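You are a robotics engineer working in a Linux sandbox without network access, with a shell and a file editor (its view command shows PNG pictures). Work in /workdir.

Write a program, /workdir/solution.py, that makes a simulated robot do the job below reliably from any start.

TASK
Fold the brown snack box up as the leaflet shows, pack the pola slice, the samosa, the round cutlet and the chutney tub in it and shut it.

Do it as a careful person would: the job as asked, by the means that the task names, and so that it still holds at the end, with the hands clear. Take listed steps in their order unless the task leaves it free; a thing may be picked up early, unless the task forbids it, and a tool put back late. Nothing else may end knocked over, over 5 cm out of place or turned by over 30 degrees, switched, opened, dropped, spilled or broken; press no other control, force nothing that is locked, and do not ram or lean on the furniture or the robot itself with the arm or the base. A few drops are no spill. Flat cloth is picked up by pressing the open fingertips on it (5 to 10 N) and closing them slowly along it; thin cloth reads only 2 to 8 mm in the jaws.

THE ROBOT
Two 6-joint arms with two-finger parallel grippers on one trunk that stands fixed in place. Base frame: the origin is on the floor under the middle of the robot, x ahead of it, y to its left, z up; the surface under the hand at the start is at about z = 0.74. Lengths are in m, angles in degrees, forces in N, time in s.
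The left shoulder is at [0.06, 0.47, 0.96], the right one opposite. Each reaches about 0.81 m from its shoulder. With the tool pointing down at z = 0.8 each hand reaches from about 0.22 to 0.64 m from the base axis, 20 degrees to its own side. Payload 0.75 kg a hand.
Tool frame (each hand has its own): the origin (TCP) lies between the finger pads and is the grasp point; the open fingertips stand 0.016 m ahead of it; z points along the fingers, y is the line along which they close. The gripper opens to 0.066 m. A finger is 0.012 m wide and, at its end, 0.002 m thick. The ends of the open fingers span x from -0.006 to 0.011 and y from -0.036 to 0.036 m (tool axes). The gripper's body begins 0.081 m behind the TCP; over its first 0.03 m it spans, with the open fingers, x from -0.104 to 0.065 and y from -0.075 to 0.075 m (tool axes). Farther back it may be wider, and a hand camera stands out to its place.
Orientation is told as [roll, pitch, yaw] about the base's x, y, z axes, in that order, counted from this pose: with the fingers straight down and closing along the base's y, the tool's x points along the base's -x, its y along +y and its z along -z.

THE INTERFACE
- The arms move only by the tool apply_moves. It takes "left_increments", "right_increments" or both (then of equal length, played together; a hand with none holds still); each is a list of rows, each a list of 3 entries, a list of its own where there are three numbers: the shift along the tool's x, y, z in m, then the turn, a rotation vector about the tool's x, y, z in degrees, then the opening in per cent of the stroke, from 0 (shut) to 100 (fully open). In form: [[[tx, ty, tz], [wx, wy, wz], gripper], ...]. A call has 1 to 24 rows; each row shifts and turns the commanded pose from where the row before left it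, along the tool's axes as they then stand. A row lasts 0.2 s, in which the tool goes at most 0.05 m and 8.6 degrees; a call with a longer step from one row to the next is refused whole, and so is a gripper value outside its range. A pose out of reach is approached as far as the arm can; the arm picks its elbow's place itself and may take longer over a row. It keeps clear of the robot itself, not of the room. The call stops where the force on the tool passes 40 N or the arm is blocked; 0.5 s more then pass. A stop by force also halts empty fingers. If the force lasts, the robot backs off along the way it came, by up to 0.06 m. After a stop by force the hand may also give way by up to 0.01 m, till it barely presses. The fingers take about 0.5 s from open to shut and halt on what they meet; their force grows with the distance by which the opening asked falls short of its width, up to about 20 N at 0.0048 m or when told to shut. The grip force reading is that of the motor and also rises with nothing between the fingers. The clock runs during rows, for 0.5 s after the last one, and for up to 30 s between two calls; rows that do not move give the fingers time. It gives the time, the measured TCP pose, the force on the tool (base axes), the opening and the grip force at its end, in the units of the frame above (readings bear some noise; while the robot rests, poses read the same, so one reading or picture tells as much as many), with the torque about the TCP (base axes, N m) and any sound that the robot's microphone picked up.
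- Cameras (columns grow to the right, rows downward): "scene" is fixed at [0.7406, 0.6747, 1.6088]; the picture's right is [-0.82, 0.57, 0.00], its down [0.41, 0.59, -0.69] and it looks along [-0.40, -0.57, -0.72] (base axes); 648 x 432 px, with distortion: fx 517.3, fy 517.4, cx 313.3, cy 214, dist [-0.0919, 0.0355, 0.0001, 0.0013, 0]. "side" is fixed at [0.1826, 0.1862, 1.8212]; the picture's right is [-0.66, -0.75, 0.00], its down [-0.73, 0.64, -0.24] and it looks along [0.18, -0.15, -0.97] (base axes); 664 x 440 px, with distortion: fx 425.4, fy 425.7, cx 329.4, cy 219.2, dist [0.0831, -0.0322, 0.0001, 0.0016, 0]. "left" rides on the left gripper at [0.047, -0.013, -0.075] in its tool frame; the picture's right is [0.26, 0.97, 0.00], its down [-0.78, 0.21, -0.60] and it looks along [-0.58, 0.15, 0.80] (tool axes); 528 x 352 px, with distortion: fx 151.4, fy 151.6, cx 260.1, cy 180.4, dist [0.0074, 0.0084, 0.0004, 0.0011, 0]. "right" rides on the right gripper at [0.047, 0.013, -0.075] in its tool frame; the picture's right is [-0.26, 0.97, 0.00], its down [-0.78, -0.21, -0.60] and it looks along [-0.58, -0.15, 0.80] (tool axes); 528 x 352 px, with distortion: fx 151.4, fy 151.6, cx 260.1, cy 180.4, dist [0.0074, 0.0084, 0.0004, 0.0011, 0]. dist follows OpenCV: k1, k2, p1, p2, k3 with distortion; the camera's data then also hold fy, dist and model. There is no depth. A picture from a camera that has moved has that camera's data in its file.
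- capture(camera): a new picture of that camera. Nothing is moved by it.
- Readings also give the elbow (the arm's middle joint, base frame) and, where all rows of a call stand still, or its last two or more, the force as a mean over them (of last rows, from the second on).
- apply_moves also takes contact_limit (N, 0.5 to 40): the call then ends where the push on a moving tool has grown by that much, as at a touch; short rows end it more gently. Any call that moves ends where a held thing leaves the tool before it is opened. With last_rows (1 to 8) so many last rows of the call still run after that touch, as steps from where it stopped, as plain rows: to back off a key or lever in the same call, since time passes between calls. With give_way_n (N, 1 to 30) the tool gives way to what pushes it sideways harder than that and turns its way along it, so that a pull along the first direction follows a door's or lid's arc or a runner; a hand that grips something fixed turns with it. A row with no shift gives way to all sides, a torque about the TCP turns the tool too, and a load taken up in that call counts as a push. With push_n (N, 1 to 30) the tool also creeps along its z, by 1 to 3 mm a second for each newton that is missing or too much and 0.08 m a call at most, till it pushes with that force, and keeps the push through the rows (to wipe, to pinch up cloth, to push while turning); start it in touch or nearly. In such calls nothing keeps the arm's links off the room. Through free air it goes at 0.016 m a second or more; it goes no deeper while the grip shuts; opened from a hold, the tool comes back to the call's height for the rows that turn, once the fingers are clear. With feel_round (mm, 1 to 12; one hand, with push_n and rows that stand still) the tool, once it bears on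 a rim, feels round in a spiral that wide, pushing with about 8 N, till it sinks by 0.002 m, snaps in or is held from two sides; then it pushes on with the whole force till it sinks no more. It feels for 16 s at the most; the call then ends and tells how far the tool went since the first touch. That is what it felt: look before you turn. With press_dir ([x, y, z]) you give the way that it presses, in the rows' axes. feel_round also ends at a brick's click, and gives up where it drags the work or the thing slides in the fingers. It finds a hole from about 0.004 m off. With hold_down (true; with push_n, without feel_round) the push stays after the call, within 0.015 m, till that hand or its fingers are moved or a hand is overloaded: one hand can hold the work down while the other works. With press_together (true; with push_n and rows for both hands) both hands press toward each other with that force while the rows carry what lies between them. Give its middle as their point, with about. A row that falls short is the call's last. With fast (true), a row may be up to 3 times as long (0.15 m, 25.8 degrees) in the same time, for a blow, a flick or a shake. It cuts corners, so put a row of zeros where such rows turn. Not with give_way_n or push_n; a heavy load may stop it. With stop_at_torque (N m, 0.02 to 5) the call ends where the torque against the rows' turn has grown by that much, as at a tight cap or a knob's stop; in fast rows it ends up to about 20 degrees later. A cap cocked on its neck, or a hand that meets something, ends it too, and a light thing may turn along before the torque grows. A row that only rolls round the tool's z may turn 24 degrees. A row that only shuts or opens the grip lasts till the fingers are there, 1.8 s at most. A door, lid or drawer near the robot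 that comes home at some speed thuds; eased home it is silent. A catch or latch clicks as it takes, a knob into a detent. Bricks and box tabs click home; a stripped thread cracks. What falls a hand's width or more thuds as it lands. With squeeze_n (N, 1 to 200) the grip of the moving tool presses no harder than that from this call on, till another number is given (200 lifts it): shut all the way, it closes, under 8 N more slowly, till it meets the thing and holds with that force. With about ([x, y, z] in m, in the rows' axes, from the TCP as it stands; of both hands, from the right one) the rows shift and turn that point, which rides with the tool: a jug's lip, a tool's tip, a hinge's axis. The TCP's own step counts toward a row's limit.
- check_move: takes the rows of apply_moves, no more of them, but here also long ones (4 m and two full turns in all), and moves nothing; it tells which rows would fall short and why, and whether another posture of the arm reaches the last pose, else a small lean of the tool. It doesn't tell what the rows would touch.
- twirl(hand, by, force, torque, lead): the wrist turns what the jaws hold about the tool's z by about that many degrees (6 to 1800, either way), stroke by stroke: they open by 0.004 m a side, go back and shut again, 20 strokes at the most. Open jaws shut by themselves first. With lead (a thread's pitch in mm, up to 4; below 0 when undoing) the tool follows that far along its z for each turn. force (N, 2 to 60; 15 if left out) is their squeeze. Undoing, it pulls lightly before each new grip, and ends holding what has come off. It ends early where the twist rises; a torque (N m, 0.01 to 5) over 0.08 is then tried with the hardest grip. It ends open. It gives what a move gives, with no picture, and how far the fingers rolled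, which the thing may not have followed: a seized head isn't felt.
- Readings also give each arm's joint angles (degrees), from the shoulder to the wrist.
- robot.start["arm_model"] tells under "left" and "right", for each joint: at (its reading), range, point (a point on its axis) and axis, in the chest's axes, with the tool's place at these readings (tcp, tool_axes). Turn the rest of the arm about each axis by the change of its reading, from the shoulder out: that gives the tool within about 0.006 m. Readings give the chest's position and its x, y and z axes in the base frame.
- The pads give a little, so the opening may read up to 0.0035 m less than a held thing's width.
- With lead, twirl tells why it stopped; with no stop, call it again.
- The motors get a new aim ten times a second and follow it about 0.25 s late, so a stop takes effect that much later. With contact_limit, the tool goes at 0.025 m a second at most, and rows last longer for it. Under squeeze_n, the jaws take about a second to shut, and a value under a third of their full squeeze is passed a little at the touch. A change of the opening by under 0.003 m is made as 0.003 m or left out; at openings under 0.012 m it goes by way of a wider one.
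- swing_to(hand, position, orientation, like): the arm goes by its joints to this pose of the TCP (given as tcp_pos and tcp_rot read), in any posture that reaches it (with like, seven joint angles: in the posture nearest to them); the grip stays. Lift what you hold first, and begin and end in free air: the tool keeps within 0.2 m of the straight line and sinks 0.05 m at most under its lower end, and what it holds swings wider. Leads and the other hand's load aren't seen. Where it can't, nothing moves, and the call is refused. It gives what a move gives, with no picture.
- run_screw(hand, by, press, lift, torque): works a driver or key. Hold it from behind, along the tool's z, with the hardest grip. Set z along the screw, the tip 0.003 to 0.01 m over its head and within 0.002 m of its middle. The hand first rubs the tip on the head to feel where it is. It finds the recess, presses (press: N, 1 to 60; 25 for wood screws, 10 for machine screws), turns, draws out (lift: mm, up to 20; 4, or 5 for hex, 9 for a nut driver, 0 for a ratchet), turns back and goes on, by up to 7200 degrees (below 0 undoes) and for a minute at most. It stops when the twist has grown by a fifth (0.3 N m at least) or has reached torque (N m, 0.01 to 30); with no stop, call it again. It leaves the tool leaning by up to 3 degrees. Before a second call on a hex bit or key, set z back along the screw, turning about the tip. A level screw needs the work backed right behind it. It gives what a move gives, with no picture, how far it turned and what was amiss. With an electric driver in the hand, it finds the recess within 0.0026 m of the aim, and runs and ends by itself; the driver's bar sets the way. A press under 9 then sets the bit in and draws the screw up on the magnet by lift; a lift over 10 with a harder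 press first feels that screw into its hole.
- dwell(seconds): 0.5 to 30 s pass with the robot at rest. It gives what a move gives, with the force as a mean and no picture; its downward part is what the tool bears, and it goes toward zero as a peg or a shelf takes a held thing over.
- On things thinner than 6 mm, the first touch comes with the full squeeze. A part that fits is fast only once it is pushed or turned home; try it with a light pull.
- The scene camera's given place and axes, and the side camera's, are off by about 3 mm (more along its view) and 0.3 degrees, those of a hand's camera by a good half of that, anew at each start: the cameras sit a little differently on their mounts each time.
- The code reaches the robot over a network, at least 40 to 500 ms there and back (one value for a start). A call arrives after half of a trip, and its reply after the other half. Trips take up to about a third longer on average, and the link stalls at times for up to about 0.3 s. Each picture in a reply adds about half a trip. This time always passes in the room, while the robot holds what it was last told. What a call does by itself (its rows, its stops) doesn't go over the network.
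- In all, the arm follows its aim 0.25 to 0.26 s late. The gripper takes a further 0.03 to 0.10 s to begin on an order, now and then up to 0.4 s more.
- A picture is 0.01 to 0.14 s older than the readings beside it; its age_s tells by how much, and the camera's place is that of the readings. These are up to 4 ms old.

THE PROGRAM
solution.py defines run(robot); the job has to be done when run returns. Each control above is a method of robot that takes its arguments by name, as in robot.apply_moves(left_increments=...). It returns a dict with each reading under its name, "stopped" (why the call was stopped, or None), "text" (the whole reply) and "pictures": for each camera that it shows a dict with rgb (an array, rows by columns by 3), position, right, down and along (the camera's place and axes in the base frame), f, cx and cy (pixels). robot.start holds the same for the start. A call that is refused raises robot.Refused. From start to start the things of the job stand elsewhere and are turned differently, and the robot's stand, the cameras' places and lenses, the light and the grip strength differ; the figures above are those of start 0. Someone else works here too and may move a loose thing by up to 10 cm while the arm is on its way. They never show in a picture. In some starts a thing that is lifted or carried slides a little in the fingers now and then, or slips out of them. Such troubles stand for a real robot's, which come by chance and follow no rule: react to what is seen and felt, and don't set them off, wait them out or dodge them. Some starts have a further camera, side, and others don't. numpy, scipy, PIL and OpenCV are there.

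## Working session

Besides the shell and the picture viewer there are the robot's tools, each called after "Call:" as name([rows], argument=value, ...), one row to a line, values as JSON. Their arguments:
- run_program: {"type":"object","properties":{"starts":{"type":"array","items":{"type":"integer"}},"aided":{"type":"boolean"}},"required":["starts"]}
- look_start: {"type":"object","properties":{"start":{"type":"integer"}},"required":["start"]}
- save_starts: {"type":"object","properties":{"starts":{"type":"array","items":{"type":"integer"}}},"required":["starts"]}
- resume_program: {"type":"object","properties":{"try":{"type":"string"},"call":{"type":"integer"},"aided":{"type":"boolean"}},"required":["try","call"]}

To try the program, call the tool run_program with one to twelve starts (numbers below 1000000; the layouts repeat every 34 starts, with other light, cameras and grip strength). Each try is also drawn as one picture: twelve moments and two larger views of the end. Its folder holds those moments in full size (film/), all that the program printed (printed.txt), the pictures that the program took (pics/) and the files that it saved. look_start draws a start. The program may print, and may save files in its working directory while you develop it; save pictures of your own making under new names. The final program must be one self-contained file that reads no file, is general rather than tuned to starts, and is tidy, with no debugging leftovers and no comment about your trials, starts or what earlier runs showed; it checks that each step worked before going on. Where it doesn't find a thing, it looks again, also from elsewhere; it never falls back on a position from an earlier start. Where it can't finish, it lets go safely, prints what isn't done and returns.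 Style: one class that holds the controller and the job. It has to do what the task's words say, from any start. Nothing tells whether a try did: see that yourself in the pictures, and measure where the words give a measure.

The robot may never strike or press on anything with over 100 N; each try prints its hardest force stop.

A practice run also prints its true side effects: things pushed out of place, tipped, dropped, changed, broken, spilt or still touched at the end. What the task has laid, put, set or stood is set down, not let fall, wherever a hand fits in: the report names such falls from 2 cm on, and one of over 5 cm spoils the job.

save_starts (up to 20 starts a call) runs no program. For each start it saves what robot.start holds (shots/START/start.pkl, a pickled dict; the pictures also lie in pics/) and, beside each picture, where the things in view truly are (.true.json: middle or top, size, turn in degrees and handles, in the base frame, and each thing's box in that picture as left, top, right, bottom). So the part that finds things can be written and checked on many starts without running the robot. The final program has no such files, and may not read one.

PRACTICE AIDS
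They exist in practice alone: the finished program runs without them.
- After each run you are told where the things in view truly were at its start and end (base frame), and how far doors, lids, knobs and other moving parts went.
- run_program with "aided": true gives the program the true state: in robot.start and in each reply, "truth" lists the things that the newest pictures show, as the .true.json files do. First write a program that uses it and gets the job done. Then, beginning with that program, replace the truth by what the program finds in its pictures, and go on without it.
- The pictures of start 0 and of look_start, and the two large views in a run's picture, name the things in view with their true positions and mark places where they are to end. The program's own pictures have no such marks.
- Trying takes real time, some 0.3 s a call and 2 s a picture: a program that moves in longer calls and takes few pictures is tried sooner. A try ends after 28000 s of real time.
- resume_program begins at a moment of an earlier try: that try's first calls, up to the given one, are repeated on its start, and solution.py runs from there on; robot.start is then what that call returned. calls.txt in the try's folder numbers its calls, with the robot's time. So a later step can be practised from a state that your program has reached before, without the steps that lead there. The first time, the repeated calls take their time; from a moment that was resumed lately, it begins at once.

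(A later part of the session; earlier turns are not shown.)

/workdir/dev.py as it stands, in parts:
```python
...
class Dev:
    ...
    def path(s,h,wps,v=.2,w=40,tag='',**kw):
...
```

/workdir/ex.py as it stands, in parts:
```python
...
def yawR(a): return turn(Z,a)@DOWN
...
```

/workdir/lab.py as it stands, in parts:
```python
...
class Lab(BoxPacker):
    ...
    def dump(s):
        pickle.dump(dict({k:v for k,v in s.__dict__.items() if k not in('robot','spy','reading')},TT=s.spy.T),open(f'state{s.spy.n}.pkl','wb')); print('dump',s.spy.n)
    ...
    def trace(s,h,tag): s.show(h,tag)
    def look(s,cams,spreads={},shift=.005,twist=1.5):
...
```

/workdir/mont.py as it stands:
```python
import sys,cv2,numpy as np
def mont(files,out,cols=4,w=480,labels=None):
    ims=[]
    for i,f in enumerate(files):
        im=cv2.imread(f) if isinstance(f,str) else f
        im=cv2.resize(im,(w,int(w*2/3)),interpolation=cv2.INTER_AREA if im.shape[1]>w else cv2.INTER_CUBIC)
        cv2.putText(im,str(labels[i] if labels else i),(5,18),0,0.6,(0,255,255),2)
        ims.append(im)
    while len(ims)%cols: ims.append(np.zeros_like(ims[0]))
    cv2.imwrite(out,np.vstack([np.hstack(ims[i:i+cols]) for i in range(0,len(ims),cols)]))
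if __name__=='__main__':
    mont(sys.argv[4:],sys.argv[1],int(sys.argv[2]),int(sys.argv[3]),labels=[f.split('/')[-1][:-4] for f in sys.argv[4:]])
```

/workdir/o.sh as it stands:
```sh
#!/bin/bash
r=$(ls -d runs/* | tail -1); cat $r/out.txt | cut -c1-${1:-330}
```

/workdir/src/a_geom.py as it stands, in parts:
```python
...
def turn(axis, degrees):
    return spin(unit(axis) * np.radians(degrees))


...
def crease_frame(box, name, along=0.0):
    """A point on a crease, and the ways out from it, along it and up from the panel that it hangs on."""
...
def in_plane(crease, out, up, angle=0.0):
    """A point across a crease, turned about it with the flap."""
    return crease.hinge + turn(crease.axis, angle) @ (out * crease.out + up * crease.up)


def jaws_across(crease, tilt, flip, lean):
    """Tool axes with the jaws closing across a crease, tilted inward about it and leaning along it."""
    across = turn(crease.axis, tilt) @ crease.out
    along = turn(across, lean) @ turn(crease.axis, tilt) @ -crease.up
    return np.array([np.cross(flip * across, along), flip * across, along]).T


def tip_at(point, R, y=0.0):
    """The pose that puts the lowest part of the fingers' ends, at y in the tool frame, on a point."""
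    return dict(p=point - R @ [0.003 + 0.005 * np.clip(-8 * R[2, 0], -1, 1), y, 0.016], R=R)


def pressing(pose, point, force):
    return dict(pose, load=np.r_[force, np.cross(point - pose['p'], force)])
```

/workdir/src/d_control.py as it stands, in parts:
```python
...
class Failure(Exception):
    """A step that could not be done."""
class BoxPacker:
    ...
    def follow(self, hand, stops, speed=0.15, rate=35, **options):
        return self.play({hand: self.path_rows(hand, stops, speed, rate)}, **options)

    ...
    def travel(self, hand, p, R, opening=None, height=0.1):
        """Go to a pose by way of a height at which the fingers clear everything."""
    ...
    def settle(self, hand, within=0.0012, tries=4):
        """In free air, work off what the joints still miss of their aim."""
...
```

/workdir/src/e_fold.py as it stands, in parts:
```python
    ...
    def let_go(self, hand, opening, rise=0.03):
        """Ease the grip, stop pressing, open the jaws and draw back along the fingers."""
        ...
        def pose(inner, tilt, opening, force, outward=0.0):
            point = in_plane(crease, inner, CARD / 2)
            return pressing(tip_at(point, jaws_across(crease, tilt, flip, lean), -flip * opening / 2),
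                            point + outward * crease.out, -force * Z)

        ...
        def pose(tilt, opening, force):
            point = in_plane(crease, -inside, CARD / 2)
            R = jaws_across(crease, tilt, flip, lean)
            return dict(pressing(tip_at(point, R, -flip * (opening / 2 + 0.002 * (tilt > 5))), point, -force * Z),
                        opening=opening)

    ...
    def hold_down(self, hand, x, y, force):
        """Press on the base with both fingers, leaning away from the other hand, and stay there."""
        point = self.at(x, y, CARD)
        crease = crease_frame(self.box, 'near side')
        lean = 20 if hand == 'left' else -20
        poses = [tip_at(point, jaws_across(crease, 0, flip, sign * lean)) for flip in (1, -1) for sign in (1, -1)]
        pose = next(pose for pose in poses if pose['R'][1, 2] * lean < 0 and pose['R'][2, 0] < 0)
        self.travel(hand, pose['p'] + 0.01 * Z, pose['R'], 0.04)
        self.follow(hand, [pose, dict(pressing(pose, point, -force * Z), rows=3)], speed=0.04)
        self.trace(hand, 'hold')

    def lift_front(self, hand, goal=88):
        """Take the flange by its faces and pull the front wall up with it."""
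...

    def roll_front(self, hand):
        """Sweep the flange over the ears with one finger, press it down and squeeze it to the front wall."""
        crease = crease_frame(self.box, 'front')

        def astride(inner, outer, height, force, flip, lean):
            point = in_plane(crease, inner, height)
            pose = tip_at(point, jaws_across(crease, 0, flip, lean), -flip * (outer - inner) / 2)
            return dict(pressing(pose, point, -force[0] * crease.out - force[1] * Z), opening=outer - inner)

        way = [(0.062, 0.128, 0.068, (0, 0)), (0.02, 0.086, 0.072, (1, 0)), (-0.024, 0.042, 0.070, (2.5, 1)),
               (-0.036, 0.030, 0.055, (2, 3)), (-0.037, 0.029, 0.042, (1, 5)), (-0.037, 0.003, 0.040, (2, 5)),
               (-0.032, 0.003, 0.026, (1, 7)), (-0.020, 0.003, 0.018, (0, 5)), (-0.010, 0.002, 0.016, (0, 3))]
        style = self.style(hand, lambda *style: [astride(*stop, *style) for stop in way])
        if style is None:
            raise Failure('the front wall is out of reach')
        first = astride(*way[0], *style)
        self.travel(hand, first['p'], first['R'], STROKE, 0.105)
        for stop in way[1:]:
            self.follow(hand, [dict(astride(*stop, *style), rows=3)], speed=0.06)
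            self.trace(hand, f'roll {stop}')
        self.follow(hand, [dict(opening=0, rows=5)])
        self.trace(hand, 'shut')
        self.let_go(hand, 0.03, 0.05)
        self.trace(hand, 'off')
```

```bash
cd /workdir; ./o.sh 230
```

```text
252 grip l -101,-2,39 e -2,1,-1 F 0,0,4 o 2.2 19 T[0.39, 0.254] -4 top=6.5 inner=57.8 ns=88.2 fs=69.1 nfe=68.7 ffe=77.3 nbe=69.2 fbe=70.3
253 moved l -104,-149,40 e 0,0,0 F -2,3,0 o 2.2 18 T[0.378, 0.119] 3 top=6.5 inner=57.8 ns=88.7 fs=69.1 nfe=68.7 ffe=77.3 nbe=69.2 fbe=70.3
256 fit26 67 0.62 d [2.9 3.8] 0.5 top=5/6 inner=58/58 ns=72/69 nfe=67/69 nbe=69/69 fs=69/69 ffe=77/77 fbe=70/70
dump 256
260 fit27 148 0.84 d [3.5 2.9] 0.5 top=6/6 inner=58/58 ns=72/69 nfe=68/69 nbe=65/69 fs=67/69 ffe=75/77 fbe=70/70
260 fit28 150 0.85 d [4.  2.9] 0.4 top=6/6 inner=58/58 ns=71/69 nfe=68/69 nbe=65/69 fs=67/69 ffe=75/77 fbe=70/70
260 cal r 3,-123,150 e 0,-2,-2 F -5,-4,-1 o 66.0 0 T[0.384, 0.12] 4 top=6.5 inner=57.8 ns=69.4 fs=69.1 nfe=68.7 ffe=77.3 nbe=69.2 fbe=70.3
262 fit29 156 0.73 d [3.6 2.7] 0.4 top=3/6 inner=61/58 ns=71/69 nfe=68/69 nbe=66/69 fs=67/69 ffe=75/77 fbe=70/70
262 cal r 1,-168,117 e -1,1,-2 F 4,5,-1 o 66.0 0 T[0.384, 0.12] 4 top=6.5 inner=57.8 ns=69.4 fs=69.1 nfe=68.7 ffe=77.3 nbe=69.2 fbe=70.3
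264 fit30 118 0.84 d [3.7 2.6] 0.4 top=3/6 inner=61/58 ns=71/69 nfe=68/69 nbe=66/69 fs=67/69 ffe=75/77 fbe=70/70
264 cal r 21,-152,128 e 1,-2,-2 F -3,-4,-1 o 66.0 0 T[0.384, 0.12] 4 top=6.5 inner=57.8 ns=69.4 fs=69.1 nfe=68.7 ffe=77.3 nbe=69.2 fbe=70.3
266 fit31 137 0.76 d [3.5 2.5] 0.4 top=2/6 inner=62/58 ns=72/69 nfe=68/69 nbe=66/69 fs=67/69 ffe=76/77 fbe=71/70
266 cal r -1,-159,118 e -1,1,-1 F -6,-4,0 o 66.0 0 T[0.384, 0.12] 4 top=6.5 inner=57.8 ns=69.4 fs=69.1 nfe=68.7 ffe=77.3 nbe=69.2 fbe=70.3
err [ 0.0043  0.0009 -0.0059 -0.008  -0.0362  0.0279 -0.0001  0.0013 -0.0013  0.0017  0.0036  0.0015  0.0006 -0.0006 -0.0002 -0.0001  0.0001  0.0003]
267 fit32 144 0.80 d [4.  2.5] 0.3 top=6/6 inner=58/58 ns=70/69 nfe=69/69 nbe=69/69 fs=68/69 ffe=77/77 fbe=71/70
dump 267
271 hold l -2,38,21 e -2,0,0 F 0,-1,29 o 40.2 0 T[0.384, 0.12] 4 top=6.5 inner=57.7 ns=69.4 fs=69.1 nfe=68.7 ffe=77.3 nbe=69.2 fbe=70.3
dump 271
273 grip (-1, 0) r 4,-172,39 e 1,-3,-2 F 0,-4,1 o 1.9 33 T[0.384, 0.12] 4 top=7.7 inner=57.5 ns=69.3 fs=69.0 nfe=68.7 ffe=77.3 nbe=69.2 fbe=70.3
274 lift 0.25 r 5,-161,62 e 2,-4,0 F -6,-8,-1 o 1.9 33 T[0.384, 0.12] 4 front=22.4 top=7.5 inner=47.2 ns=69.3 fs=69.0 nfe=68.7 ffe=77.2 nbe=69.2 fbe=70.3
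275 lift 0.50 r 5,-143,79 e 2,-5,0 F -4,-10,-1 o 1.9 34 T[0.384, 0.12] 4 front=40.8 top=7.3 inner=41.3 ns=69.3 fs=69.0 nfe=68.7 ffe=77.2 nbe=69.2 fbe=70.3
276 lift 0.75 r 5,-127,91 e 2,-5,2 F -7,-12,2 o 1.9 33 T[0.384, 0.12] 4 front=61.6 top=4.7 inner=24.2 ns=65.5 fs=69.0 nfe=75.5 ffe=77.2 nbe=69.2 fbe=70.3
277 lift 1.00 r 5,-108,97 e 2,-3,4 F -6,-11,4 o 1.9 33 T[0.384, 0.12] 4 front=83.7 top=4.0 inner=2.2 ns=65.0 fs=67.2 nfe=86.6 ffe=86.8 nbe=69.2 fbe=70.3
278 back r 5,-138,82 e 2,-3,3 F 4,2,4 o 1.8 33 T[0.384, 0.12] 4 front=45.9 top=7.2 inner=38.1 ns=65.0 fs=67.2 nfe=69.7 ffe=78.1 nbe=69.2 fbe=70.3
280 off r 4,-139,122 e 1,-4,-2 F -2,-1,-2 o 39.8 0 T[0.384, 0.12] 4 front=39.4 top=7.2 inner=36.1 ns=65.0 fs=67.2 nfe=69.5 ffe=78.1 nbe=69.2 fbe=70.3
281 fit33 71 0.73 d [2.4 2.5] 1.3 front=39/39 top=7/7 inner=36/36 ns=66/65 nfe=72/70 nbe=69/69 fs=67/67 ffe=78/78 fbe=70/70
dump 281
283 roll (0.02, 0.086, 0.072, (1, 0)) r 8,-157,91 e 3,-2,1 F -4,-6,2 o 65.8 0 T[0.384, 0.12] 4 front=53.5 top=9.7 inner=53.1 ns=64.9 fs=67.2 nfe=70.5 ffe=78.1 nbe=69.2 fbe=70.3
284 roll (-0.024, 0.042, 0.07, (2.5, 1)) r 8,-111,89 e 3,-1,0 F -4,-8,2 o 65.5 0 T[0.384, 0.12] 4 front=86.9 top=11.3 inner=56.5 ns=65.1 fs=66.9 nfe=101.1 ffe=99.5 nbe=69.2 fbe=70.3
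285 roll (-0.036, 0.03, 0.055, (2, 3)) r 9,-101,84 e 4,-2,10 F -11,-21,12 o 65.8 0 T[0.385, 0.12] 4 front=95.5 top=11.3 inner=56.3 ns=67.8 fs=69.5 nfe=115.0 ffe=113.2 nbe=69.2 fbe=70.3
286 roll (-0.037, 0.029, 0.042, (1, 5)) r 12,-98,82 e 7,0,21 F -9,-17,22 o 65.9 0 T[0.385, 0.122] 4 front=97.5 top=11.3 inner=57.3 ns=69.1 fs=70.6 nfe=118.6 ffe=116.7 nbe=69.2 fbe=70.3
   !! 287 apply_moves stopped in row 3 (right hand): the force on the tool passed its limit at 40 N (the readings are from after the stop) (hand on the other arm); the commanded pose is now the measured one []
287 roll (-0.037, 0.003, 0.04, (2, 5)) r 17,-92,82 e 0,0,0 F 2,2,4 o 40.2 1 T[0.39, 0.126] 4 front=85.4 top=12.1 inner=70.0 ns=69.5 fs=70.8 nfe=106.2 ffe=104.1 nbe=69.2 fbe=70.3
288 roll (-0.032, 0.003, 0.026, (1, 7)) r 20,-86,79 e 15,1,35 F -3,-9,23 o 35.3 2 T[0.393, 0.128] 5 front=89.1 top=12.1 inner=70.2 ns=71.2 fs=72.3 nfe=111.7 ffe=109.3 nbe=69.2 fbe=70.3
289 roll (-0.02, 0.003, 0.018, (0, 5)) r 21,-85,79 e 16,8,43 F 5,5,15 o 24.1 2 T[0.394, 0.124] 5 front=87.7 top=12.1 inner=72.0 ns=71.5 fs=72.6 nfe=110.5 ffe=108.0 nbe=69.2 fbe=70.3
290 roll (-0.01, 0.002, 0.016, (0, 3)) r 22,-86,81 e 16,11,47 F 6,6,14 o 12.6 2 T[0.394, 0.124] 5 front=81.1 top=12.3 inner=74.9 ns=70.9 fs=72.1 nfe=102.2 ffe=99.5 nbe=69.2 fbe=70.3
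291 shut r 22,-87,82 e 16,11,48 F 7,5,14 o 0.0 25 T[0.394, 0.124] 5 front=74.2 top=12.7 inner=77.4 ns=71.1 fs=72.1 nfe=93.4 ffe=91.4 nbe=69.2 fbe=70.3
294 off r 2,-98,97 e 0,0,0 F 3,2,1 o 30.4 0 T[0.379, 0.138] 3 front=71.3 top=9.7 inner=50.4 ns=69.7 fs=69.5 nfe=81.9 ffe=81.9 nbe=69.2 fbe=70.3
   reseed
295 fit34 45 0.88 d [6.2 1.6] 0.2 front=71/71 top=9/10 inner=50/50 ns=70/70 nfe=82/82 nbe=69/69 fs=69/70 ffe=82/82 fbe=70/70
dump 295
```

```bash
cd /workdir; python3 - <<'E'
s=open('src/e_fold.py').read()
s=s.replace("""        lean = 20 if hand == 'left' else -20
""","""        lean = 32 if hand == 'left' else -32
""")
s=s.replace("pose['R'][1, 2] * lean < 0 and pose['R'][2, 0] < 0)","pose['R'][1, 2] * lean < 0 and pose['R'][2, 0] > 0)")
open('src/e_fold.py','w').write(s)
E
cat > solution.py <<'E'
import sys; sys.path.insert(0,'/workdir')
from ex import *
def run(robot):
    s=Lab(robot,'026_start3',267)
    s.travel('right',s.at(0,-.25,.16),yawR(0))
    s.hold_down('left',0,.04,25); s.dump()
    s.lift_front('right'); s.look(['right']); s.dump()
    s.roll_front('right'); s.look(['right']); s.dump()
E
```

```text
(no output)
```

Call:
resume_program(try="026_start3", call=267, aided=true)

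```text
start 3: the program ran to its end; ended at 565 s after 27 calls; force stops 0; side effects: snack box is still touched; snack box inner is still touched; picture: runs/027_start3/film.png
truly, at the start (base frame, m): brown snack box middle [0.351, 0.113, 0.741], turned 0.0 degrees; pola slice middle [0.344, -0.199, 0.761], turned 71.0 degrees; brown snack box inside top [0.351, 0.115, 0.743], turned 0.0 degrees; samosa middle [0.422, -0.225, 0.759], turned 71.0 degrees; round cutlet middle [0.502, -0.253, 0.759], turned -109.0 degrees; chutney tub middle [0.58, -0.28, 0.761], turned 71.0 degrees; brown snack box front wall middle [0.35, -0.012, 0.741], turned to -0.0 degrees (shut 90.0, open 0.0); brown snack box wall top middle [0.35, -0.04, 0.741], turned to -0.0 degrees (shut 90.0, open 0.0); brown snack box left side middle [0.23, 0.114, 0.741], turned to 0.0 degrees (shut 90.0, open 0.0); brown snack box right side middle [0.471, 0.113, 0.741], turned to 0.0 degrees (shut 90.0, open 0.0); brown snack box inner wall middle [0.35, -0.067, 0.741], turned to 0.0 degrees (shut 90.0, open 0.0); brown snack box left front ear middle [0.23, -0.013, 0.741], turned to -0.0 degrees (shut 90.0, open 0.0); brown snack box right front ear middle [0.471, -0.015, 0.741], turned to -0.0 degrees (shut 90.0, open 0.0); brown snack box back wall middle [0.351, 0.239, 0.741], turned to -0.0 degrees (shut 90.0, open 0.0); small white board middle [0.462, -0.239, 0.745], turned 71.0 degrees; brown snack box left back ear middle [0.231, 0.239, 0.741], turned to 0.0 degrees (shut 90.0, open 0.0)
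truly, at the end (base frame, m): brown snack box middle [0.384, 0.12, 0.741], turned 4.0 degrees; pola slice middle [0.344, -0.199, 0.761], turned 71.0 degrees; brown snack box inside top [0.384, 0.122, 0.743], turned 4.0 degrees; samosa middle [0.422, -0.225, 0.759], turned 71.0 degrees; round cutlet middle [0.502, -0.253, 0.759], turned -109.0 degrees; chutney tub middle [0.58, -0.28, 0.761], turned 71.0 degrees; brown snack box inner wall middle [0.391, 0.029, 0.803], turned to 71.4 degrees (shut 90.0, open 0.0); brown snack box wall top middle [0.392, 0.007, 0.792], turned to 12.9 degrees (shut 90.0, open 0.0); brown snack box front wall middle [0.392, 0.013, 0.765], turned to 75.7 degrees (shut 90.0, open 0.0); brown snack box back wall middle [0.376, 0.246, 0.741], turned to 0.2 degrees (shut 90.0, open 0.0); brown snack box left front ear middle [0.313, 0.019, 0.775], turned to 93.6 degrees (shut 90.0, open 0.0); brown snack box right front ear middle [0.469, 0.03, 0.775], turned to 93.9 degrees (shut 90.0, open 0.0); brown snack box left back ear middle [0.295, 0.222, 0.773], turned to 69.2 degrees (shut 90.0, open 0.0); brown snack box right back ear middle [0.459, 0.233, 0.773], turned to 70.3 degrees (shut 90.0, open 0.0); brown snack box left side middle [0.279, 0.113, 0.764], turned to 67.7 degrees (shut 90.0, open 0.0); brown snack box right side middle [0.49, 0.127, 0.764], turned to 67.5 degrees (shut 90.0, open 0.0)
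truly, parts that move: brown snack box front wall turns from 90 (shut) to 0 (open) degrees: -0 at the start, -0 to 101.1 on the way, 75.7 at the end; brown snack box wall top turns from 90 (shut) to 0 (open) degrees: -0 at the start, -0 to 18.5 on the way, 12.9 at the end; brown snack box left side turns from 90 (shut) to 0 (open) degrees: 0 at the start, 0 to 88.7 on the way, 67.7 at the end; brown snack box right side turns from 90 (shut) to 0 (open) degrees: 0 at the start, 0 to 73.7 on the way, 67.5 at the end; brown snack box inner wall turns from 90 (shut) to 0 (open) degrees: 0 at the start, 0 to 71.9 on the way, 71.4 at the end; brown snack box left front ear turns from 90 (shut) to 0 (open) degrees: -0 at the start, -0 to 138.3 on the way, 93.6 at the end; brown snack box right front ear turns from 90 (shut) to 0 (open) degrees: -0 at the start, -0 to 138.7 on the way, 93.9 at the end; brown snack box back wall turns from 90 (shut) to 0 (open) degrees: -0 at the start, -0.2 to 0.2 on the way, 0.2 at the end
```

```bash
cd /workdir; ./o.sh 230
```

```text
271 hold l -1,47,18 e -1,1,0 F 1,-1,23 o 40.2 0 T[0.384, 0.12] 4 top=6.5 inner=57.7 ns=69.4 fs=69.1 nfe=68.7 ffe=77.3 nbe=69.2 fbe=70.3
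dump 271
273 grip (-1, 0) r 3,-172,39 e 0,-3,-2 F -4,-6,2 o 1.9 32 T[0.384, 0.12] 4 top=7.2 inner=58.0 ns=69.3 fs=69.0 nfe=68.7 ffe=77.2 nbe=69.2 fbe=70.3
274 lift 0.25 r 4,-161,62 e 1,-4,0 F -6,-8,-2 o 1.9 33 T[0.384, 0.12] 4 front=21.5 top=7.0 inner=48.6 ns=69.3 fs=69.0 nfe=68.7 ffe=77.2 nbe=69.2 fbe=70.3
275 lift 0.50 r 4,-143,79 e 1,-5,0 F -6,-12,0 o 1.9 33 T[0.384, 0.12] 4 front=40.5 top=7.3 inner=42.4 ns=69.3 fs=69.0 nfe=68.7 ffe=77.2 nbe=69.2 fbe=70.3
276 lift 0.75 r 4,-128,91 e 1,-6,1 F -8,-13,3 o 2.0 33 T[0.384, 0.12] 4 front=60.3 top=5.0 inner=25.3 ns=65.6 fs=69.0 nfe=74.9 ffe=77.2 nbe=69.2 fbe=70.3
277 lift 1.00 r 4,-107,98 e 1,-2,4 F -7,-12,6 o 2.0 34 T[0.384, 0.12] 4 front=84.1 top=4.0 inner=1.8 ns=65.0 fs=67.1 nfe=86.8 ffe=87.0 nbe=69.2 fbe=70.3
278 back r 4,-137,84 e 1,-1,5 F 1,3,4 o 1.9 33 T[0.384, 0.12] 4 front=47.9 top=7.1 inner=36.3 ns=65.0 fs=67.1 nfe=69.7 ffe=78.1 nbe=69.2 fbe=70.3
280 off r 3,-138,122 e 0,-3,-2 F 0,0,-2 o 39.8 0 T[0.384, 0.12] 4 front=39.6 top=7.2 inner=36.0 ns=65.0 fs=67.1 nfe=69.5 ffe=78.1 nbe=69.2 fbe=70.3
281 fit33 72 0.76 d [2.4 2.6] 1.3 front=39/40 top=7/7 inner=36/36 ns=66/65 nfe=72/70 nbe=69/69 fs=68/67 ffe=78/78 fbe=71/70
dump 281
283 roll (0.02, 0.086, 0.072, (1, 0)) r 7,-156,91 e 2,-2,0 F -4,-6,0 o 65.8 0 T[0.384, 0.12] 4 front=53.9 top=9.7 inner=53.0 ns=64.9 fs=67.1 nfe=70.7 ffe=78.1 nbe=69.2 fbe=70.3
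284 roll (-0.024, 0.042, 0.07, (2.5, 1)) r 7,-111,89 e 2,-1,0 F -4,-9,2 o 65.5 0 T[0.384, 0.12] 4 front=87.6 top=11.3 inner=55.5 ns=65.1 fs=67.0 nfe=101.8 ffe=100.3 nbe=69.2 fbe=70.3
285 roll (-0.036, 0.03, 0.055, (2, 3)) r 8,-98,82 e 2,1,9 F -7,-13,11 o 64.9 0 T[0.384, 0.12] 4 front=98.5 top=12.0 inner=54.9 ns=69.2 fs=70.7 nfe=119.7 ffe=117.9 nbe=69.2 fbe=70.3
286 roll (-0.037, 0.029, 0.042, (1, 5)) r 8,-96,81 e 3,1,20 F -7,-11,23 o 64.4 0 T[0.384, 0.12] 4 front=98.9 top=15.6 inner=53.5 ns=70.3 fs=71.5 nfe=122.1 ffe=120.4 nbe=69.2 fbe=70.3
287 roll (-0.037, 0.003, 0.04, (2, 5)) r 8,-83,78 e 3,1,19 F -11,-17,21 o 38.6 0 T[0.384, 0.12] 4 front=98.2 top=18.1 inner=57.4 ns=72.9 fs=73.7 nfe=124.5 ffe=122.8 nbe=69.2 fbe=70.3
288 roll (-0.032, 0.003, 0.026, (1, 7)) r 8,-80,76 e 3,7,31 F -4,-6,33 o 32.8 0 T[0.384, 0.12] 4 front=98.7 top=18.5 inner=59.1 ns=74.2 fs=72.9 nfe=126.9 ffe=130.4 nbe=69.2 fbe=70.3
289 roll (-0.02, 0.003, 0.018, (0, 5)) r 8,-76,76 e 3,17,39 F 1,5,23 o 23.2 1 T[0.384, 0.12] 4 front=98.1 top=16.8 inner=61.7 ns=74.1 fs=72.9 nfe=126.8 ffe=129.7 nbe=69.2 fbe=70.3
290 roll (-0.01, 0.002, 0.016, (0, 3)) r 8,-79,76 e 3,18,41 F 1,6,20 o 12.6 2 T[0.384, 0.12] 4 front=99.5 top=17.6 inner=60.1 ns=72.7 fs=72.5 nfe=133.3 ffe=133.7 nbe=69.2 fbe=70.3
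291 shut r 9,-81,75 e 3,16,40 F -1,3,21 o 0.0 25 T[0.384, 0.12] 4 front=101.1 top=17.7 inner=59.4 ns=72.4 fs=72.1 nfe=138.3 ffe=138.7 nbe=69.2 fbe=70.3
293 off r 1,-99,86 e 5,-2,2 F 7,7,0 o 30.4 0 T[0.384, 0.12] 4 front=75.8 top=12.9 inner=71.9 ns=67.7 fs=67.5 nfe=94.4 ffe=94.7 nbe=69.2 fbe=70.3
294 fit34 41 0.85 d [5.7 2.2] 0.6 front=75/76 top=12/13 inner=71/72 ns=68/68 nfe=94/94 nbe=69/69 fs=68/68 ffe=94/94 fbe=70/70
dump 294
```

```bash
cd /workdir; python3 - <<'E'
s=open('src/e_fold.py').read()
i=s.index("    def roll_front")
s=s[:i]+'''    def roll_front(self, hand):
        """Roll the flange over the ears with one fingertip, then squeeze it to the front wall."""
        crease = crease_frame(self.box, 'front')

        def astride(wall, top, flange, outer, force, flip, lean, off=0.0):
            """One fingertip on the flange, with the wall, its top and the flange pointing these ways."""
            normal = turn(crease.axis, flange) @ crease.up
            point = (in_plane(crease, 0.048, 0, wall) + turn(crease.axis, top) @ crease.out * 0.0065
                     + turn(crease.axis, flange) @ crease.out * 0.038 - normal * (CARD / 2 + off))
            thick = 0.002 * (flange < 180)
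            opening = min(STROKE, outer - (point - crease.hinge) @ crease.out - thick)
            pose = tip_at(point, jaws_across(crease, 0, flip, lean), -flip * (opening / 2 + thick))
            return dict(pressing(pose, point, force * normal), opening=opening)

        wall = self.box['front']
        begin = (wall, wall + self.box['top'], wall + self.box['top'] + self.box['inner'], 1, 0)
        way = [(52, 62, 112, 1, 1.5), (62, 72, 140, 1, 3), (70, 82, 165, 1, 5), (73, 88, 185, 1, 7),
               (76, 95, 205, 0.02, 8), (80, 110, 225, 0.012, 7), (84, 130, 245, 0.007, 5), (88, 160, 260, 0.003, 2)]
        style = self.style(hand, lambda *style: [astride(*stop, *style) for stop in [begin] + way])
        if style is None:
            raise Failure('the front wall is out of reach')
        first = astride(*begin, *style, 0.012)
        self.travel(hand, first['p'], first['R'], STROKE, 0.115)
        self.settle(hand)
        self.follow(hand, [astride(*begin, *style)], speed=0.06)
        for stop in way:
            self.follow(hand, [dict(astride(*stop, *style), rows=3)], speed=0.06)
            self.trace(hand, f'roll {stop}')
        self.follow(hand, [dict(opening=0, rows=5)])
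        self.trace(hand, 'shut')
        self.dump()
        self.let_go(hand, 0.03, 0.05)
        self.trace(hand, 'off')
'''
open('src/e_fold.py','w').write(s)
E
cat > solution.py <<'E'
import sys; sys.path.insert(0,'/workdir')
from ex import *
def run(robot):
    s=Lab(robot,'027_start3',281)
    s.roll_front('right'); s.look(['right']); s.dump()
E
```

```text
(no output)
```

Call:
resume_program(try="027_start3", call=281, aided=true)

```text
start 3: the program ran to its end; ended at 572 s after 16 calls; force stops 1, the hardest at 42 N; side effects: snack box is still touched; picture: runs/028_start3/film.png
truly, at the start (base frame, m): brown snack box middle [0.351, 0.113, 0.741], turned 0.0 degrees; pola slice middle [0.344, -0.199, 0.761], turned 71.0 degrees; brown snack box inside top [0.351, 0.115, 0.743], turned 0.0 degrees; samosa middle [0.422, -0.225, 0.759], turned 71.0 degrees; round cutlet middle [0.502, -0.253, 0.759], turned -109.0 degrees; chutney tub middle [0.58, -0.28, 0.761], turned 71.0 degrees; brown snack box front wall middle [0.35, -0.012, 0.741], turned to -0.0 degrees (shut 90.0, open 0.0); brown snack box wall top middle [0.35, -0.04, 0.741], turned to -0.0 degrees (shut 90.0, open 0.0); brown snack box left side middle [0.23, 0.114, 0.741], turned to 0.0 degrees (shut 90.0, open 0.0); brown snack box right side middle [0.471, 0.113, 0.741], turned to 0.0 degrees (shut 90.0, open 0.0); brown snack box inner wall middle [0.35, -0.067, 0.741], turned to 0.0 degrees (shut 90.0, open 0.0); brown snack box left front ear middle [0.23, -0.013, 0.741], turned to -0.0 degrees (shut 90.0, open 0.0); brown snack box right front ear middle [0.471, -0.015, 0.741], turned to -0.0 degrees (shut 90.0, open 0.0); brown snack box back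 wall middle [0.351, 0.239, 0.741], turned to -0.0 degrees (shut 90.0, open 0.0); small white board middle [0.462, -0.239, 0.745], turned 71.0 degrees; brown snack box left back ear middle [0.231, 0.239, 0.741], turned to 0.0 degrees (shut 90.0, open 0.0)
truly, at the end (base frame, m): brown snack box middle [0.385, 0.121, 0.741], turned 4.0 degrees; pola slice middle [0.344, -0.199, 0.761], turned 71.0 degrees; brown snack box inside top [0.385, 0.122, 0.743], turned 4.0 degrees; samosa middle [0.422, -0.225, 0.759], turned 71.0 degrees; round cutlet middle [0.502, -0.253, 0.759], turned -109.0 degrees; chutney tub middle [0.58, -0.28, 0.761], turned 71.0 degrees; brown snack box inner wall middle [0.394, -0.008, 0.81], turned to 36.2 degrees (shut 90.0, open 0.0); brown snack box back wall middle [0.376, 0.246, 0.741], turned to 0.0 degrees (shut 90.0, open 0.0); brown snack box left back ear middle [0.296, 0.222, 0.773], turned to 69.2 degrees (shut 90.0, open 0.0); brown snack box wall top middle [0.394, -0.01, 0.784], turned to 7.6 degrees (shut 90.0, open 0.0); brown snack box right back ear middle [0.458, 0.233, 0.773], turned to 70.3 degrees (shut 90.0, open 0.0); brown snack box left side middle [0.28, 0.113, 0.764], turned to 69.4 degrees (shut 90.0, open 0.0); brown snack box front wall middle [0.393, 0.005, 0.761], turned to 54.9 degrees (shut 90.0, open 0.0); brown snack box right side middle [0.49, 0.128, 0.764], turned to 69.4 degrees (shut 90.0, open 0.0); brown snack box left front ear middle [0.314, 0.01, 0.774], turned to 75.0 degrees (shut 90.0, open 0.0); brown snack box right front ear middle [0.47, 0.022, 0.774], turned to 78.1 degrees (shut 90.0, open 0.0)
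truly, parts that move: brown snack box front wall turns from 90 (shut) to 0 (open) degrees: -0 at the start, -0 to 95.8 on the way, 54.9 at the end; brown snack box wall top turns from 90 (shut) to 0 (open) degrees: -0 at the start, -0 to 16.4 on the way, 7.6 at the end; brown snack box left side turns from 90 (shut) to 0 (open) degrees: 0 at the start, 0 to 79.4 on the way, 69.4 at the end; brown snack box right side turns from 90 (shut) to 0 (open) degrees: 0 at the start, 0 to 79.5 on the way, 69.4 at the end; brown snack box inner wall turns from 90 (shut) to 0 (open) degrees: 0 at the start, 0 to 75.5 on the way, 36.2 at the end; brown snack box left front ear turns from 90 (shut) to 0 (open) degrees: -0 at the start, -0 to 130.5 on the way, 75 at the end; brown snack box right front ear turns from 90 (shut) to 0 (open) degrees: -0 at the start, -0 to 130.8 on the way, 78.1 at the end; brown snack box back wall turns from 90 (shut) to 0 (open) degrees: -0 at the start, -0 to 0.1 on the way, 0 at the end
```

```bash
cd /workdir; ./o.sh 230
```

```text
284 roll (52, 62, 112, 1, 1.5) r 6,-157,97 e 1,-1,-1 F -4,-7,1 o 65.8 0 T[0.384, 0.12] 4 front=54.1 top=9.0 inner=47.7 ns=64.8 fs=67.1 nfe=70.8 ffe=78.1 nbe=69.2 fbe=70.3
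285 roll (62, 72, 140, 1, 3) r 6,-133,93 e 1,-1,0 F -4,-6,2 o 65.8 0 T[0.384, 0.12] 4 front=64.5 top=11.7 inner=63.6 ns=64.7 fs=67.1 nfe=77.4 ffe=78.1 nbe=69.2 fbe=70.3
286 roll (70, 82, 165, 1, 5) r 7,-116,86 e 1,1,4 F -4,-6,7 o 65.8 0 T[0.384, 0.12] 4 front=76.1 top=12.9 inner=70.9 ns=66.7 fs=67.6 nfe=95.0 ffe=93.9 nbe=69.2 fbe=70.3
287 roll (73, 88, 185, 1, 7) r 7,-103,80 e 2,8,11 F -2,-2,13 o 66.0 1 T[0.384, 0.12] 4 front=88.1 top=12.9 inner=70.1 ns=69.8 fs=70.4 nfe=113.5 ffe=112.3 nbe=69.2 fbe=70.3
288 roll (76, 95, 205, 0.02, 8) r 7,-89,76 e 2,11,19 F -5,0,18 o 44.9 3 T[0.384, 0.12] 4 front=91.7 top=13.1 inner=72.7 ns=73.5 fs=74.0 nfe=121.2 ffe=119.5 nbe=69.2 fbe=70.3
289 roll (80, 110, 225, 0.012, 7) r 7,-83,74 e 2,14,28 F -7,2,19 o 35.2 4 T[0.384, 0.12] 4 front=93.0 top=13.7 inner=75.5 ns=77.1 fs=77.4 nfe=126.1 ffe=124.2 nbe=69.2 fbe=70.3
290 roll (84, 130, 245, 0.007, 5) r 7,-83,73 e 2,14,35 F -3,6,28 o 27.8 13 T[0.384, 0.12] 4 front=95.7 top=13.5 inner=74.8 ns=78.8 fs=78.8 nfe=129.1 ffe=129.4 nbe=69.2 fbe=70.3
291 roll (88, 160, 260, 0.003, 2) r 8,-84,73 e 2,13,41 F -12,-11,30 o 25.2 30 T[0.384, 0.12] 4 front=95.8 top=13.9 inner=74.7 ns=79.2 fs=79.2 nfe=129.7 ffe=130.0 nbe=69.2 fbe=70.3
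292 shut r 8,-84,73 e 3,13,41 F -8,-4,35 o 23.9 27 T[0.385, 0.12] 4 front=95.8 top=14.9 inner=74.1 ns=79.4 fs=79.5 nfe=130.5 ffe=130.8 nbe=69.2 fbe=70.3
dump 292
   !! 293 apply_moves stopped in row 1 (right hand): the force on the tool passed its limit at 42 N (the readings are from after the stop); the commanded pose is now the measured one []
296 off r -2,-85,134 e 0,0,0 F -4,-5,-2 o 28.9 0 T[0.385, 0.121] 4 front=54.9 top=7.6 inner=36.2 ns=69.4 fs=69.4 nfe=75.0 ffe=78.1 nbe=69.2 fbe=70.3
297 fit34 50 0.50 d [3.8 1.4] 0.9 front=55/55 top=7/8 inner=36/36 ns=68/69 nfe=75/75 nbe=69/69 fs=68/69 ffe=82/78 fbe=71/70
   off far front ear 82.32969594089153 78.1
dump 297
```

```bash
cd /workdir; grep -h -E "th1[2-9][0-9]|back tq|open l|up l" runs/01*/out.txt | cut -c1-200 | tail -40; grep -l -E "th14" runs/*/out.txt; grep -h -E "over |upright|press " runs/02[0-3]*/out.txt | cut -c1-200 | tail -20
```

```text
 40 open l [100.7   2.1  36.4] e [4.7 5.1 3.6] [-0.7 -0.1  1.1] F [3.3 0.9 9.6] o 64.7 0.2 T[0.353, 0.113, 0.741] 0.0 0 
 41 up l [58.5 -3.3 83. ] e [-1.4 -0.4  2.2] [-0.4 -0.1  0.1] F [ 2.8 -3.7 -2.7] o 66.0 0.0 T[0.352, 0.113, 0.741] 0.0 0 
 65 open l [-107.7   -3.9   37.7] e [-6.1 -0.9  7.4] [-0.3  0.7 -0.8] F [-3.5  3.2 19.4] o 62.9 0.0 T[0.349, 0.11, 0.741] 0.0 0 front=0.5 ns=0.6 nfe=0.6 nbe=0.5
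 66 up l [-57.7  -4.9  71.6] e [-1.9 -1.5  2.5] [-0.5 -0.2 -0.1] F [-5.1  3.8  1.2] o 65.6 0.4 T[0.4, 0.109, 0.762] 0.0 8 front=0.5 ns=0.6 nfe=0.6 nbe=0.6 fbe=0.8
 42 open l [104.4   5.9  37. ] e [7.5 8.9 4.6] [-0.5 -0.5  1.5] F [ 3.1  2.2 12.7] o 64.3 0.0 T[0.349, 0.116, 0.741] 1.0 0 fbe=0.5
 43 up l [59.3 -2.8 81.3] e [-0.2  0.2  2. ] [-0.3 -0.1  0.1] F [ 3.1 -3.5 -2.2] o 66.0 0.0 T[0.347, 0.114, 0.741] 0.0 0 fbe=0.5
 33 open l [99.7  5.4 35.3] e [0. 0. 0.] [0. 0. 0.] F [-1.  -0.5  1.7] o 59.3 0.0 T[0.352, 0.117, 0.741] 0.0 0 fs=1.2 fbe=0.5
 34 up l [64.9  1.9 91. ] e [ 2.1 -2.7  8.4] [-0.9 -1.2  0. ] F [ 2.  -2.7 -3.2] o 66.0 0.2 T[0.352, 0.117, 0.741] 0.0 0 fs=1.2 fbe=0.5
 44 open l [108.4  -3.3  26.1] e [-2.2 -0.3  1.5] [-0.1 -0.1  0.3] F [ 0.2 -1.4 -1. ] o 66.0 0.0 T[0.364, 0.11, 0.741] 1.0 0 fs=0.6
 45 up l [98.4 -2.4 83.9] e [0.  0.6 0.6] [-0.3 -0.1  0.5] F [ 4.5 -4.2 -2.8] o 66.0 0.1 T[0.364, 0.11, 0.741] 1.0 0 fs=0.6
 32 open l [116.2  -5.6  28.8] e [ 0.3 -2.6  8. ] [-1.  -0.8 -0.2] F [ 3.9 -4.  -1.5] o 65.9 0.1 T[0.327, 0.118, 0.742] -2.0 0 ffe=1.3 fbe=1.3
 33 up l [113.   -6.8  90.3] e [ 1.1 -3.7  9.6] [-1.3 -0.8  0.2] F [ 0.7  0.3 -2.8] o 65.9 0.0 T[0.327, 0.118, 0.742] -2.0 0 ffe=1.3 fbe=1.3
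 36 open l [122.9 125.9  22.2] e [3.8 1.  0.8] [ 0.1 -0.4  0.6] F [1.  0.7 3.4] o 65.6 0.1 T[0.351, 0.109, 0.741] -2.0 0 
 37 up l [118.3 119.4  83.2] e [-0.7 -0.4  2.1] [0.1 0.1 0.1] F [ 0.8  0.5 -2.9] o 65.9 0.1 T[0.351, 0.109, 0.742] -2.0 0 
 43 open l [121.1 103.6  39.4] e [1.7 1.4 4.5] [ 0.2 -0.3  0.3] F [ 0.7  0.1 -1.2] o 65.4 0.1 T[0.352, 0.11, 0.741] 0.0 0 fbe=22.5
 35 open l [119.7  -3.6  41.5] e [0. 0. 0.] [0. 0. 0.] F [ 3.5 -2.8 -0.6] o 65.9 0.0 T[0.33, 0.117, 0.741] -1.0 0 fs=0.6
 54 open l [107.6  -2.9  46.8] e [0. 0. 0.] [0. 0. 0.] F [ 2.6 -1.7  0. ] o 65.9 0.0 T[0.326, 0.116, 0.741] -2.0 0 fs=5.1
 76 open l [96.9 -1.7 51.9] e [0. 0. 0.] [0. 0. 0.] F [-0.3  1.4 -0.5] o 66.0 0.1 T[0.313, 0.118, 0.741] -2.0 0 fs=19.2
runs/014_start3/out.txt
runs/021_start3/out.txt
102 press l [119.9  -2.9  18. ] e [-0.8  0.1  0. ] [-0.1 -0.1 -0.4] F [-1.7  0.4 17.5] o 58.9 0.0 T[0.304, 0.12, 0.741] -2.0 0 front=0.5 fs=29.6
120 press l [109.   -2.3  18.4] e [-1.2  0.7  0. ] [ 0.2  0.  -0.1] F [-3.6  2.7 19.4] o 38.5 1.3 T[0.299, 0.121, 0.741] -3.0 0 fs=64.8 nfe=0.5
 73 press 17 l [112.7  47.4  18.2] e [-0.2  0.4 -0.2] [ 0.1 -0.   0.4] F [-1.2  1.6 27.4] o 66.0 0.1 T[0.314, 0.117, 0.741] 5.0 0 fs=26.6
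 74 upright l [100.7  50.4  23.5] e [10.1  3.4  4.5] [-0.6 -1.3  1. ] F [ 7.  -1.  16.7] o 23.5 6.4 T[0.304, 0.117, 0.741] 5.0 0 front=0.5 fs=54.7
 75 over 128 11.9 l [79.6 50.  19.8] e [ 3.6  3.  -0.7] [-0.4 -0.2  1.5] F [ 1.9 -0.8 18.1] o 10.6 0.1 T[0.304, 0.116, 0.741] 6.0 0 fs=111.7
 82 press 35 l [94.8 47.4 18.2] e [ 0.1  0.4 -0.3] [-0.1  0.2  0.3] F [-1.3  2.8 25.4] o 66.0 0.0 T[0.3, 0.115, 0.741] 6.0 0 front=0.5 fs=57.6
 83 upright l [84.2 47.4 19. ] e [2.7 0.4 0. ] [-0.  -0.5  0.2] F [ 3.9 -2.5 12.1] o 39.6 0.3 T[0.302, 0.115, 0.741] 6.0 0 front=0.7 fs=79.6
 84 over 140 21.4 l [68.  48.7 23.2] e [ 6.3  1.7 -0.2] [-0.6 -0.2  1.8] F [ 5.5 -3.5 15.5] o 20.6 0.1 T[0.299, 0.116, 0.741] 6.0 0 front=0.5 fs=127.5
 91 press 40 l [89.8 47.4 18.1] e [ 0.   0.4 -0.3] [0.2 0.  0.2] F [-0.4  1.  25. ] o 65.5 0.2 T[0.292, 0.115, 0.741] 6.0 0 front=0.6 fs=65.2
 92 upright l [80.9 47.8 18.8] e [ 1.9  0.8 -0.2] [ 0.1 -0.1  0. ] F [ 3.8 -3.8 11. ] o 45.4 0.2 T[0.294, 0.116, 0.741] 6.0 0 front=0.6 fs=77.3
 93 over 144 22.8 l [62.  49.2 23.6] e [ 4.8  2.2 -0.2] [-0.6 -0.1  1.8] F [ 3.9 -3.4 16. ] o 21.7 0.4 T[0.289, 0.116, 0.741] 6.0 0 front=0.5 fs=128.8
100 press 40 l [88.8 47.8 18.1] e [-1.   0.7 -0.3] [ 0.2  0.1 -0.1] F [-1.2  3.6 26.1] o 65.8 0.6 T[0.284, 0.115, 0.741] 6.0 0 front=0.7 fs=69.4
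101 upright l [80.6 48.3 18.9] e [ 1.6  1.3 -0.1] [ 0.2 -0.4  0.1] F [ 3.3 -2.4 12.5] o 45.5 0.2 T[0.286, 0.115, 0.741] 6.0 0 front=0.8 fs=80.4
102 over 148 20.8 l [63.7 50.8 22.7] e [ 7.3  3.8 -0.5] [-0.2 -0.5  1.6] F [ 4.4 -2.8 16.7] o 19.2 0.1 T[0.279, 0.115, 0.741] 6.0 0 fs=129.3 ffe=-1.3 fbe=-1.4
110 press 40 l [90.6 49.  18.4] e [ 1.   1.9 -0. ] [ 0.2 -0.1  0.4] F [ 0.5  0.6 25.7] o 65.8 1.0 T[0.272, 0.114, 0.741] 6.0 0 front=0.7 fs=72.6 ffe=-1.1 fbe=-1.3
111 upright l [82.2 48.7 19. ] e [ 3.2  1.7 -0. ] [-0.1 -0.4  0.1] F [ 3.8 -3.  12.3] o 45.2 0.2 T[0.274, 0.115, 0.741] 6.0 0 front=0.8 fs=78.3 ffe=-1.1 fbe=-1.3
112 over 152 18.7 l [62.9 51.3 22.5] e [ 7.3  4.3 -0.1] [-0.3  0.3  2. ] F [ 5.4 -0.8 16.2] o 18.0 1.0 T[0.266, 0.114, 0.741] 6.0 0 front=0.5 fs=130.2 ffe=-1.1 fbe=-1.3
120 press 40 l [88.8 46.6 18.5] e [-0.1 -0.4  0.1] [-0.1 -0.3  0. ] F [-1.   1.  25.4] o 65.8 0.0 T[0.259, 0.112, 0.741] 6.0 0 front=0.6 fs=73.4 ffe=-1.0 fbe=-1.3
121 upright l [79.9 46.5 19. ] e [ 0.9 -0.5  0. ] [-0.3 -0.6 -0.2] F [ 3.  -2.6 12.8] o 45.0 0.2 T[0.261, 0.112, 0.741] 6.0 0 front=0.6 fs=79.4 ffe=-0.9 fbe=-1.3
122 over 156 16.6 l [60.5 50.  21.8] e [ 5.8  3.  -0.2] [-0.4  0.1  1.4] F [ 6.4 -2.9 17.3] o 15.6 1.9 T[0.249, 0.113, 0.741] 6.0 0 fs=131.7 ffe=-0.9 fbe=-1.2
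```

```bash
cd /workdir; ls runs/028_start3/film runs/028_start3/pics | head -40; python3 mont.py v/a.png 2 660 $(ls runs/028_start3/film/* | sed -n '8p;10p')
```

```text
runs/028_start3/film:
00_519s.png
01_519s.png
02_519s.png
03_548s.png
04_548s.png
05_548s.png
06_548s.png
07_548s.png
08_548s.png
09_572s.png
10_572s.png
11_572s.png

runs/028_start3/pics:
333_right.json
333_right.png
350_right.json
350_right.png
```

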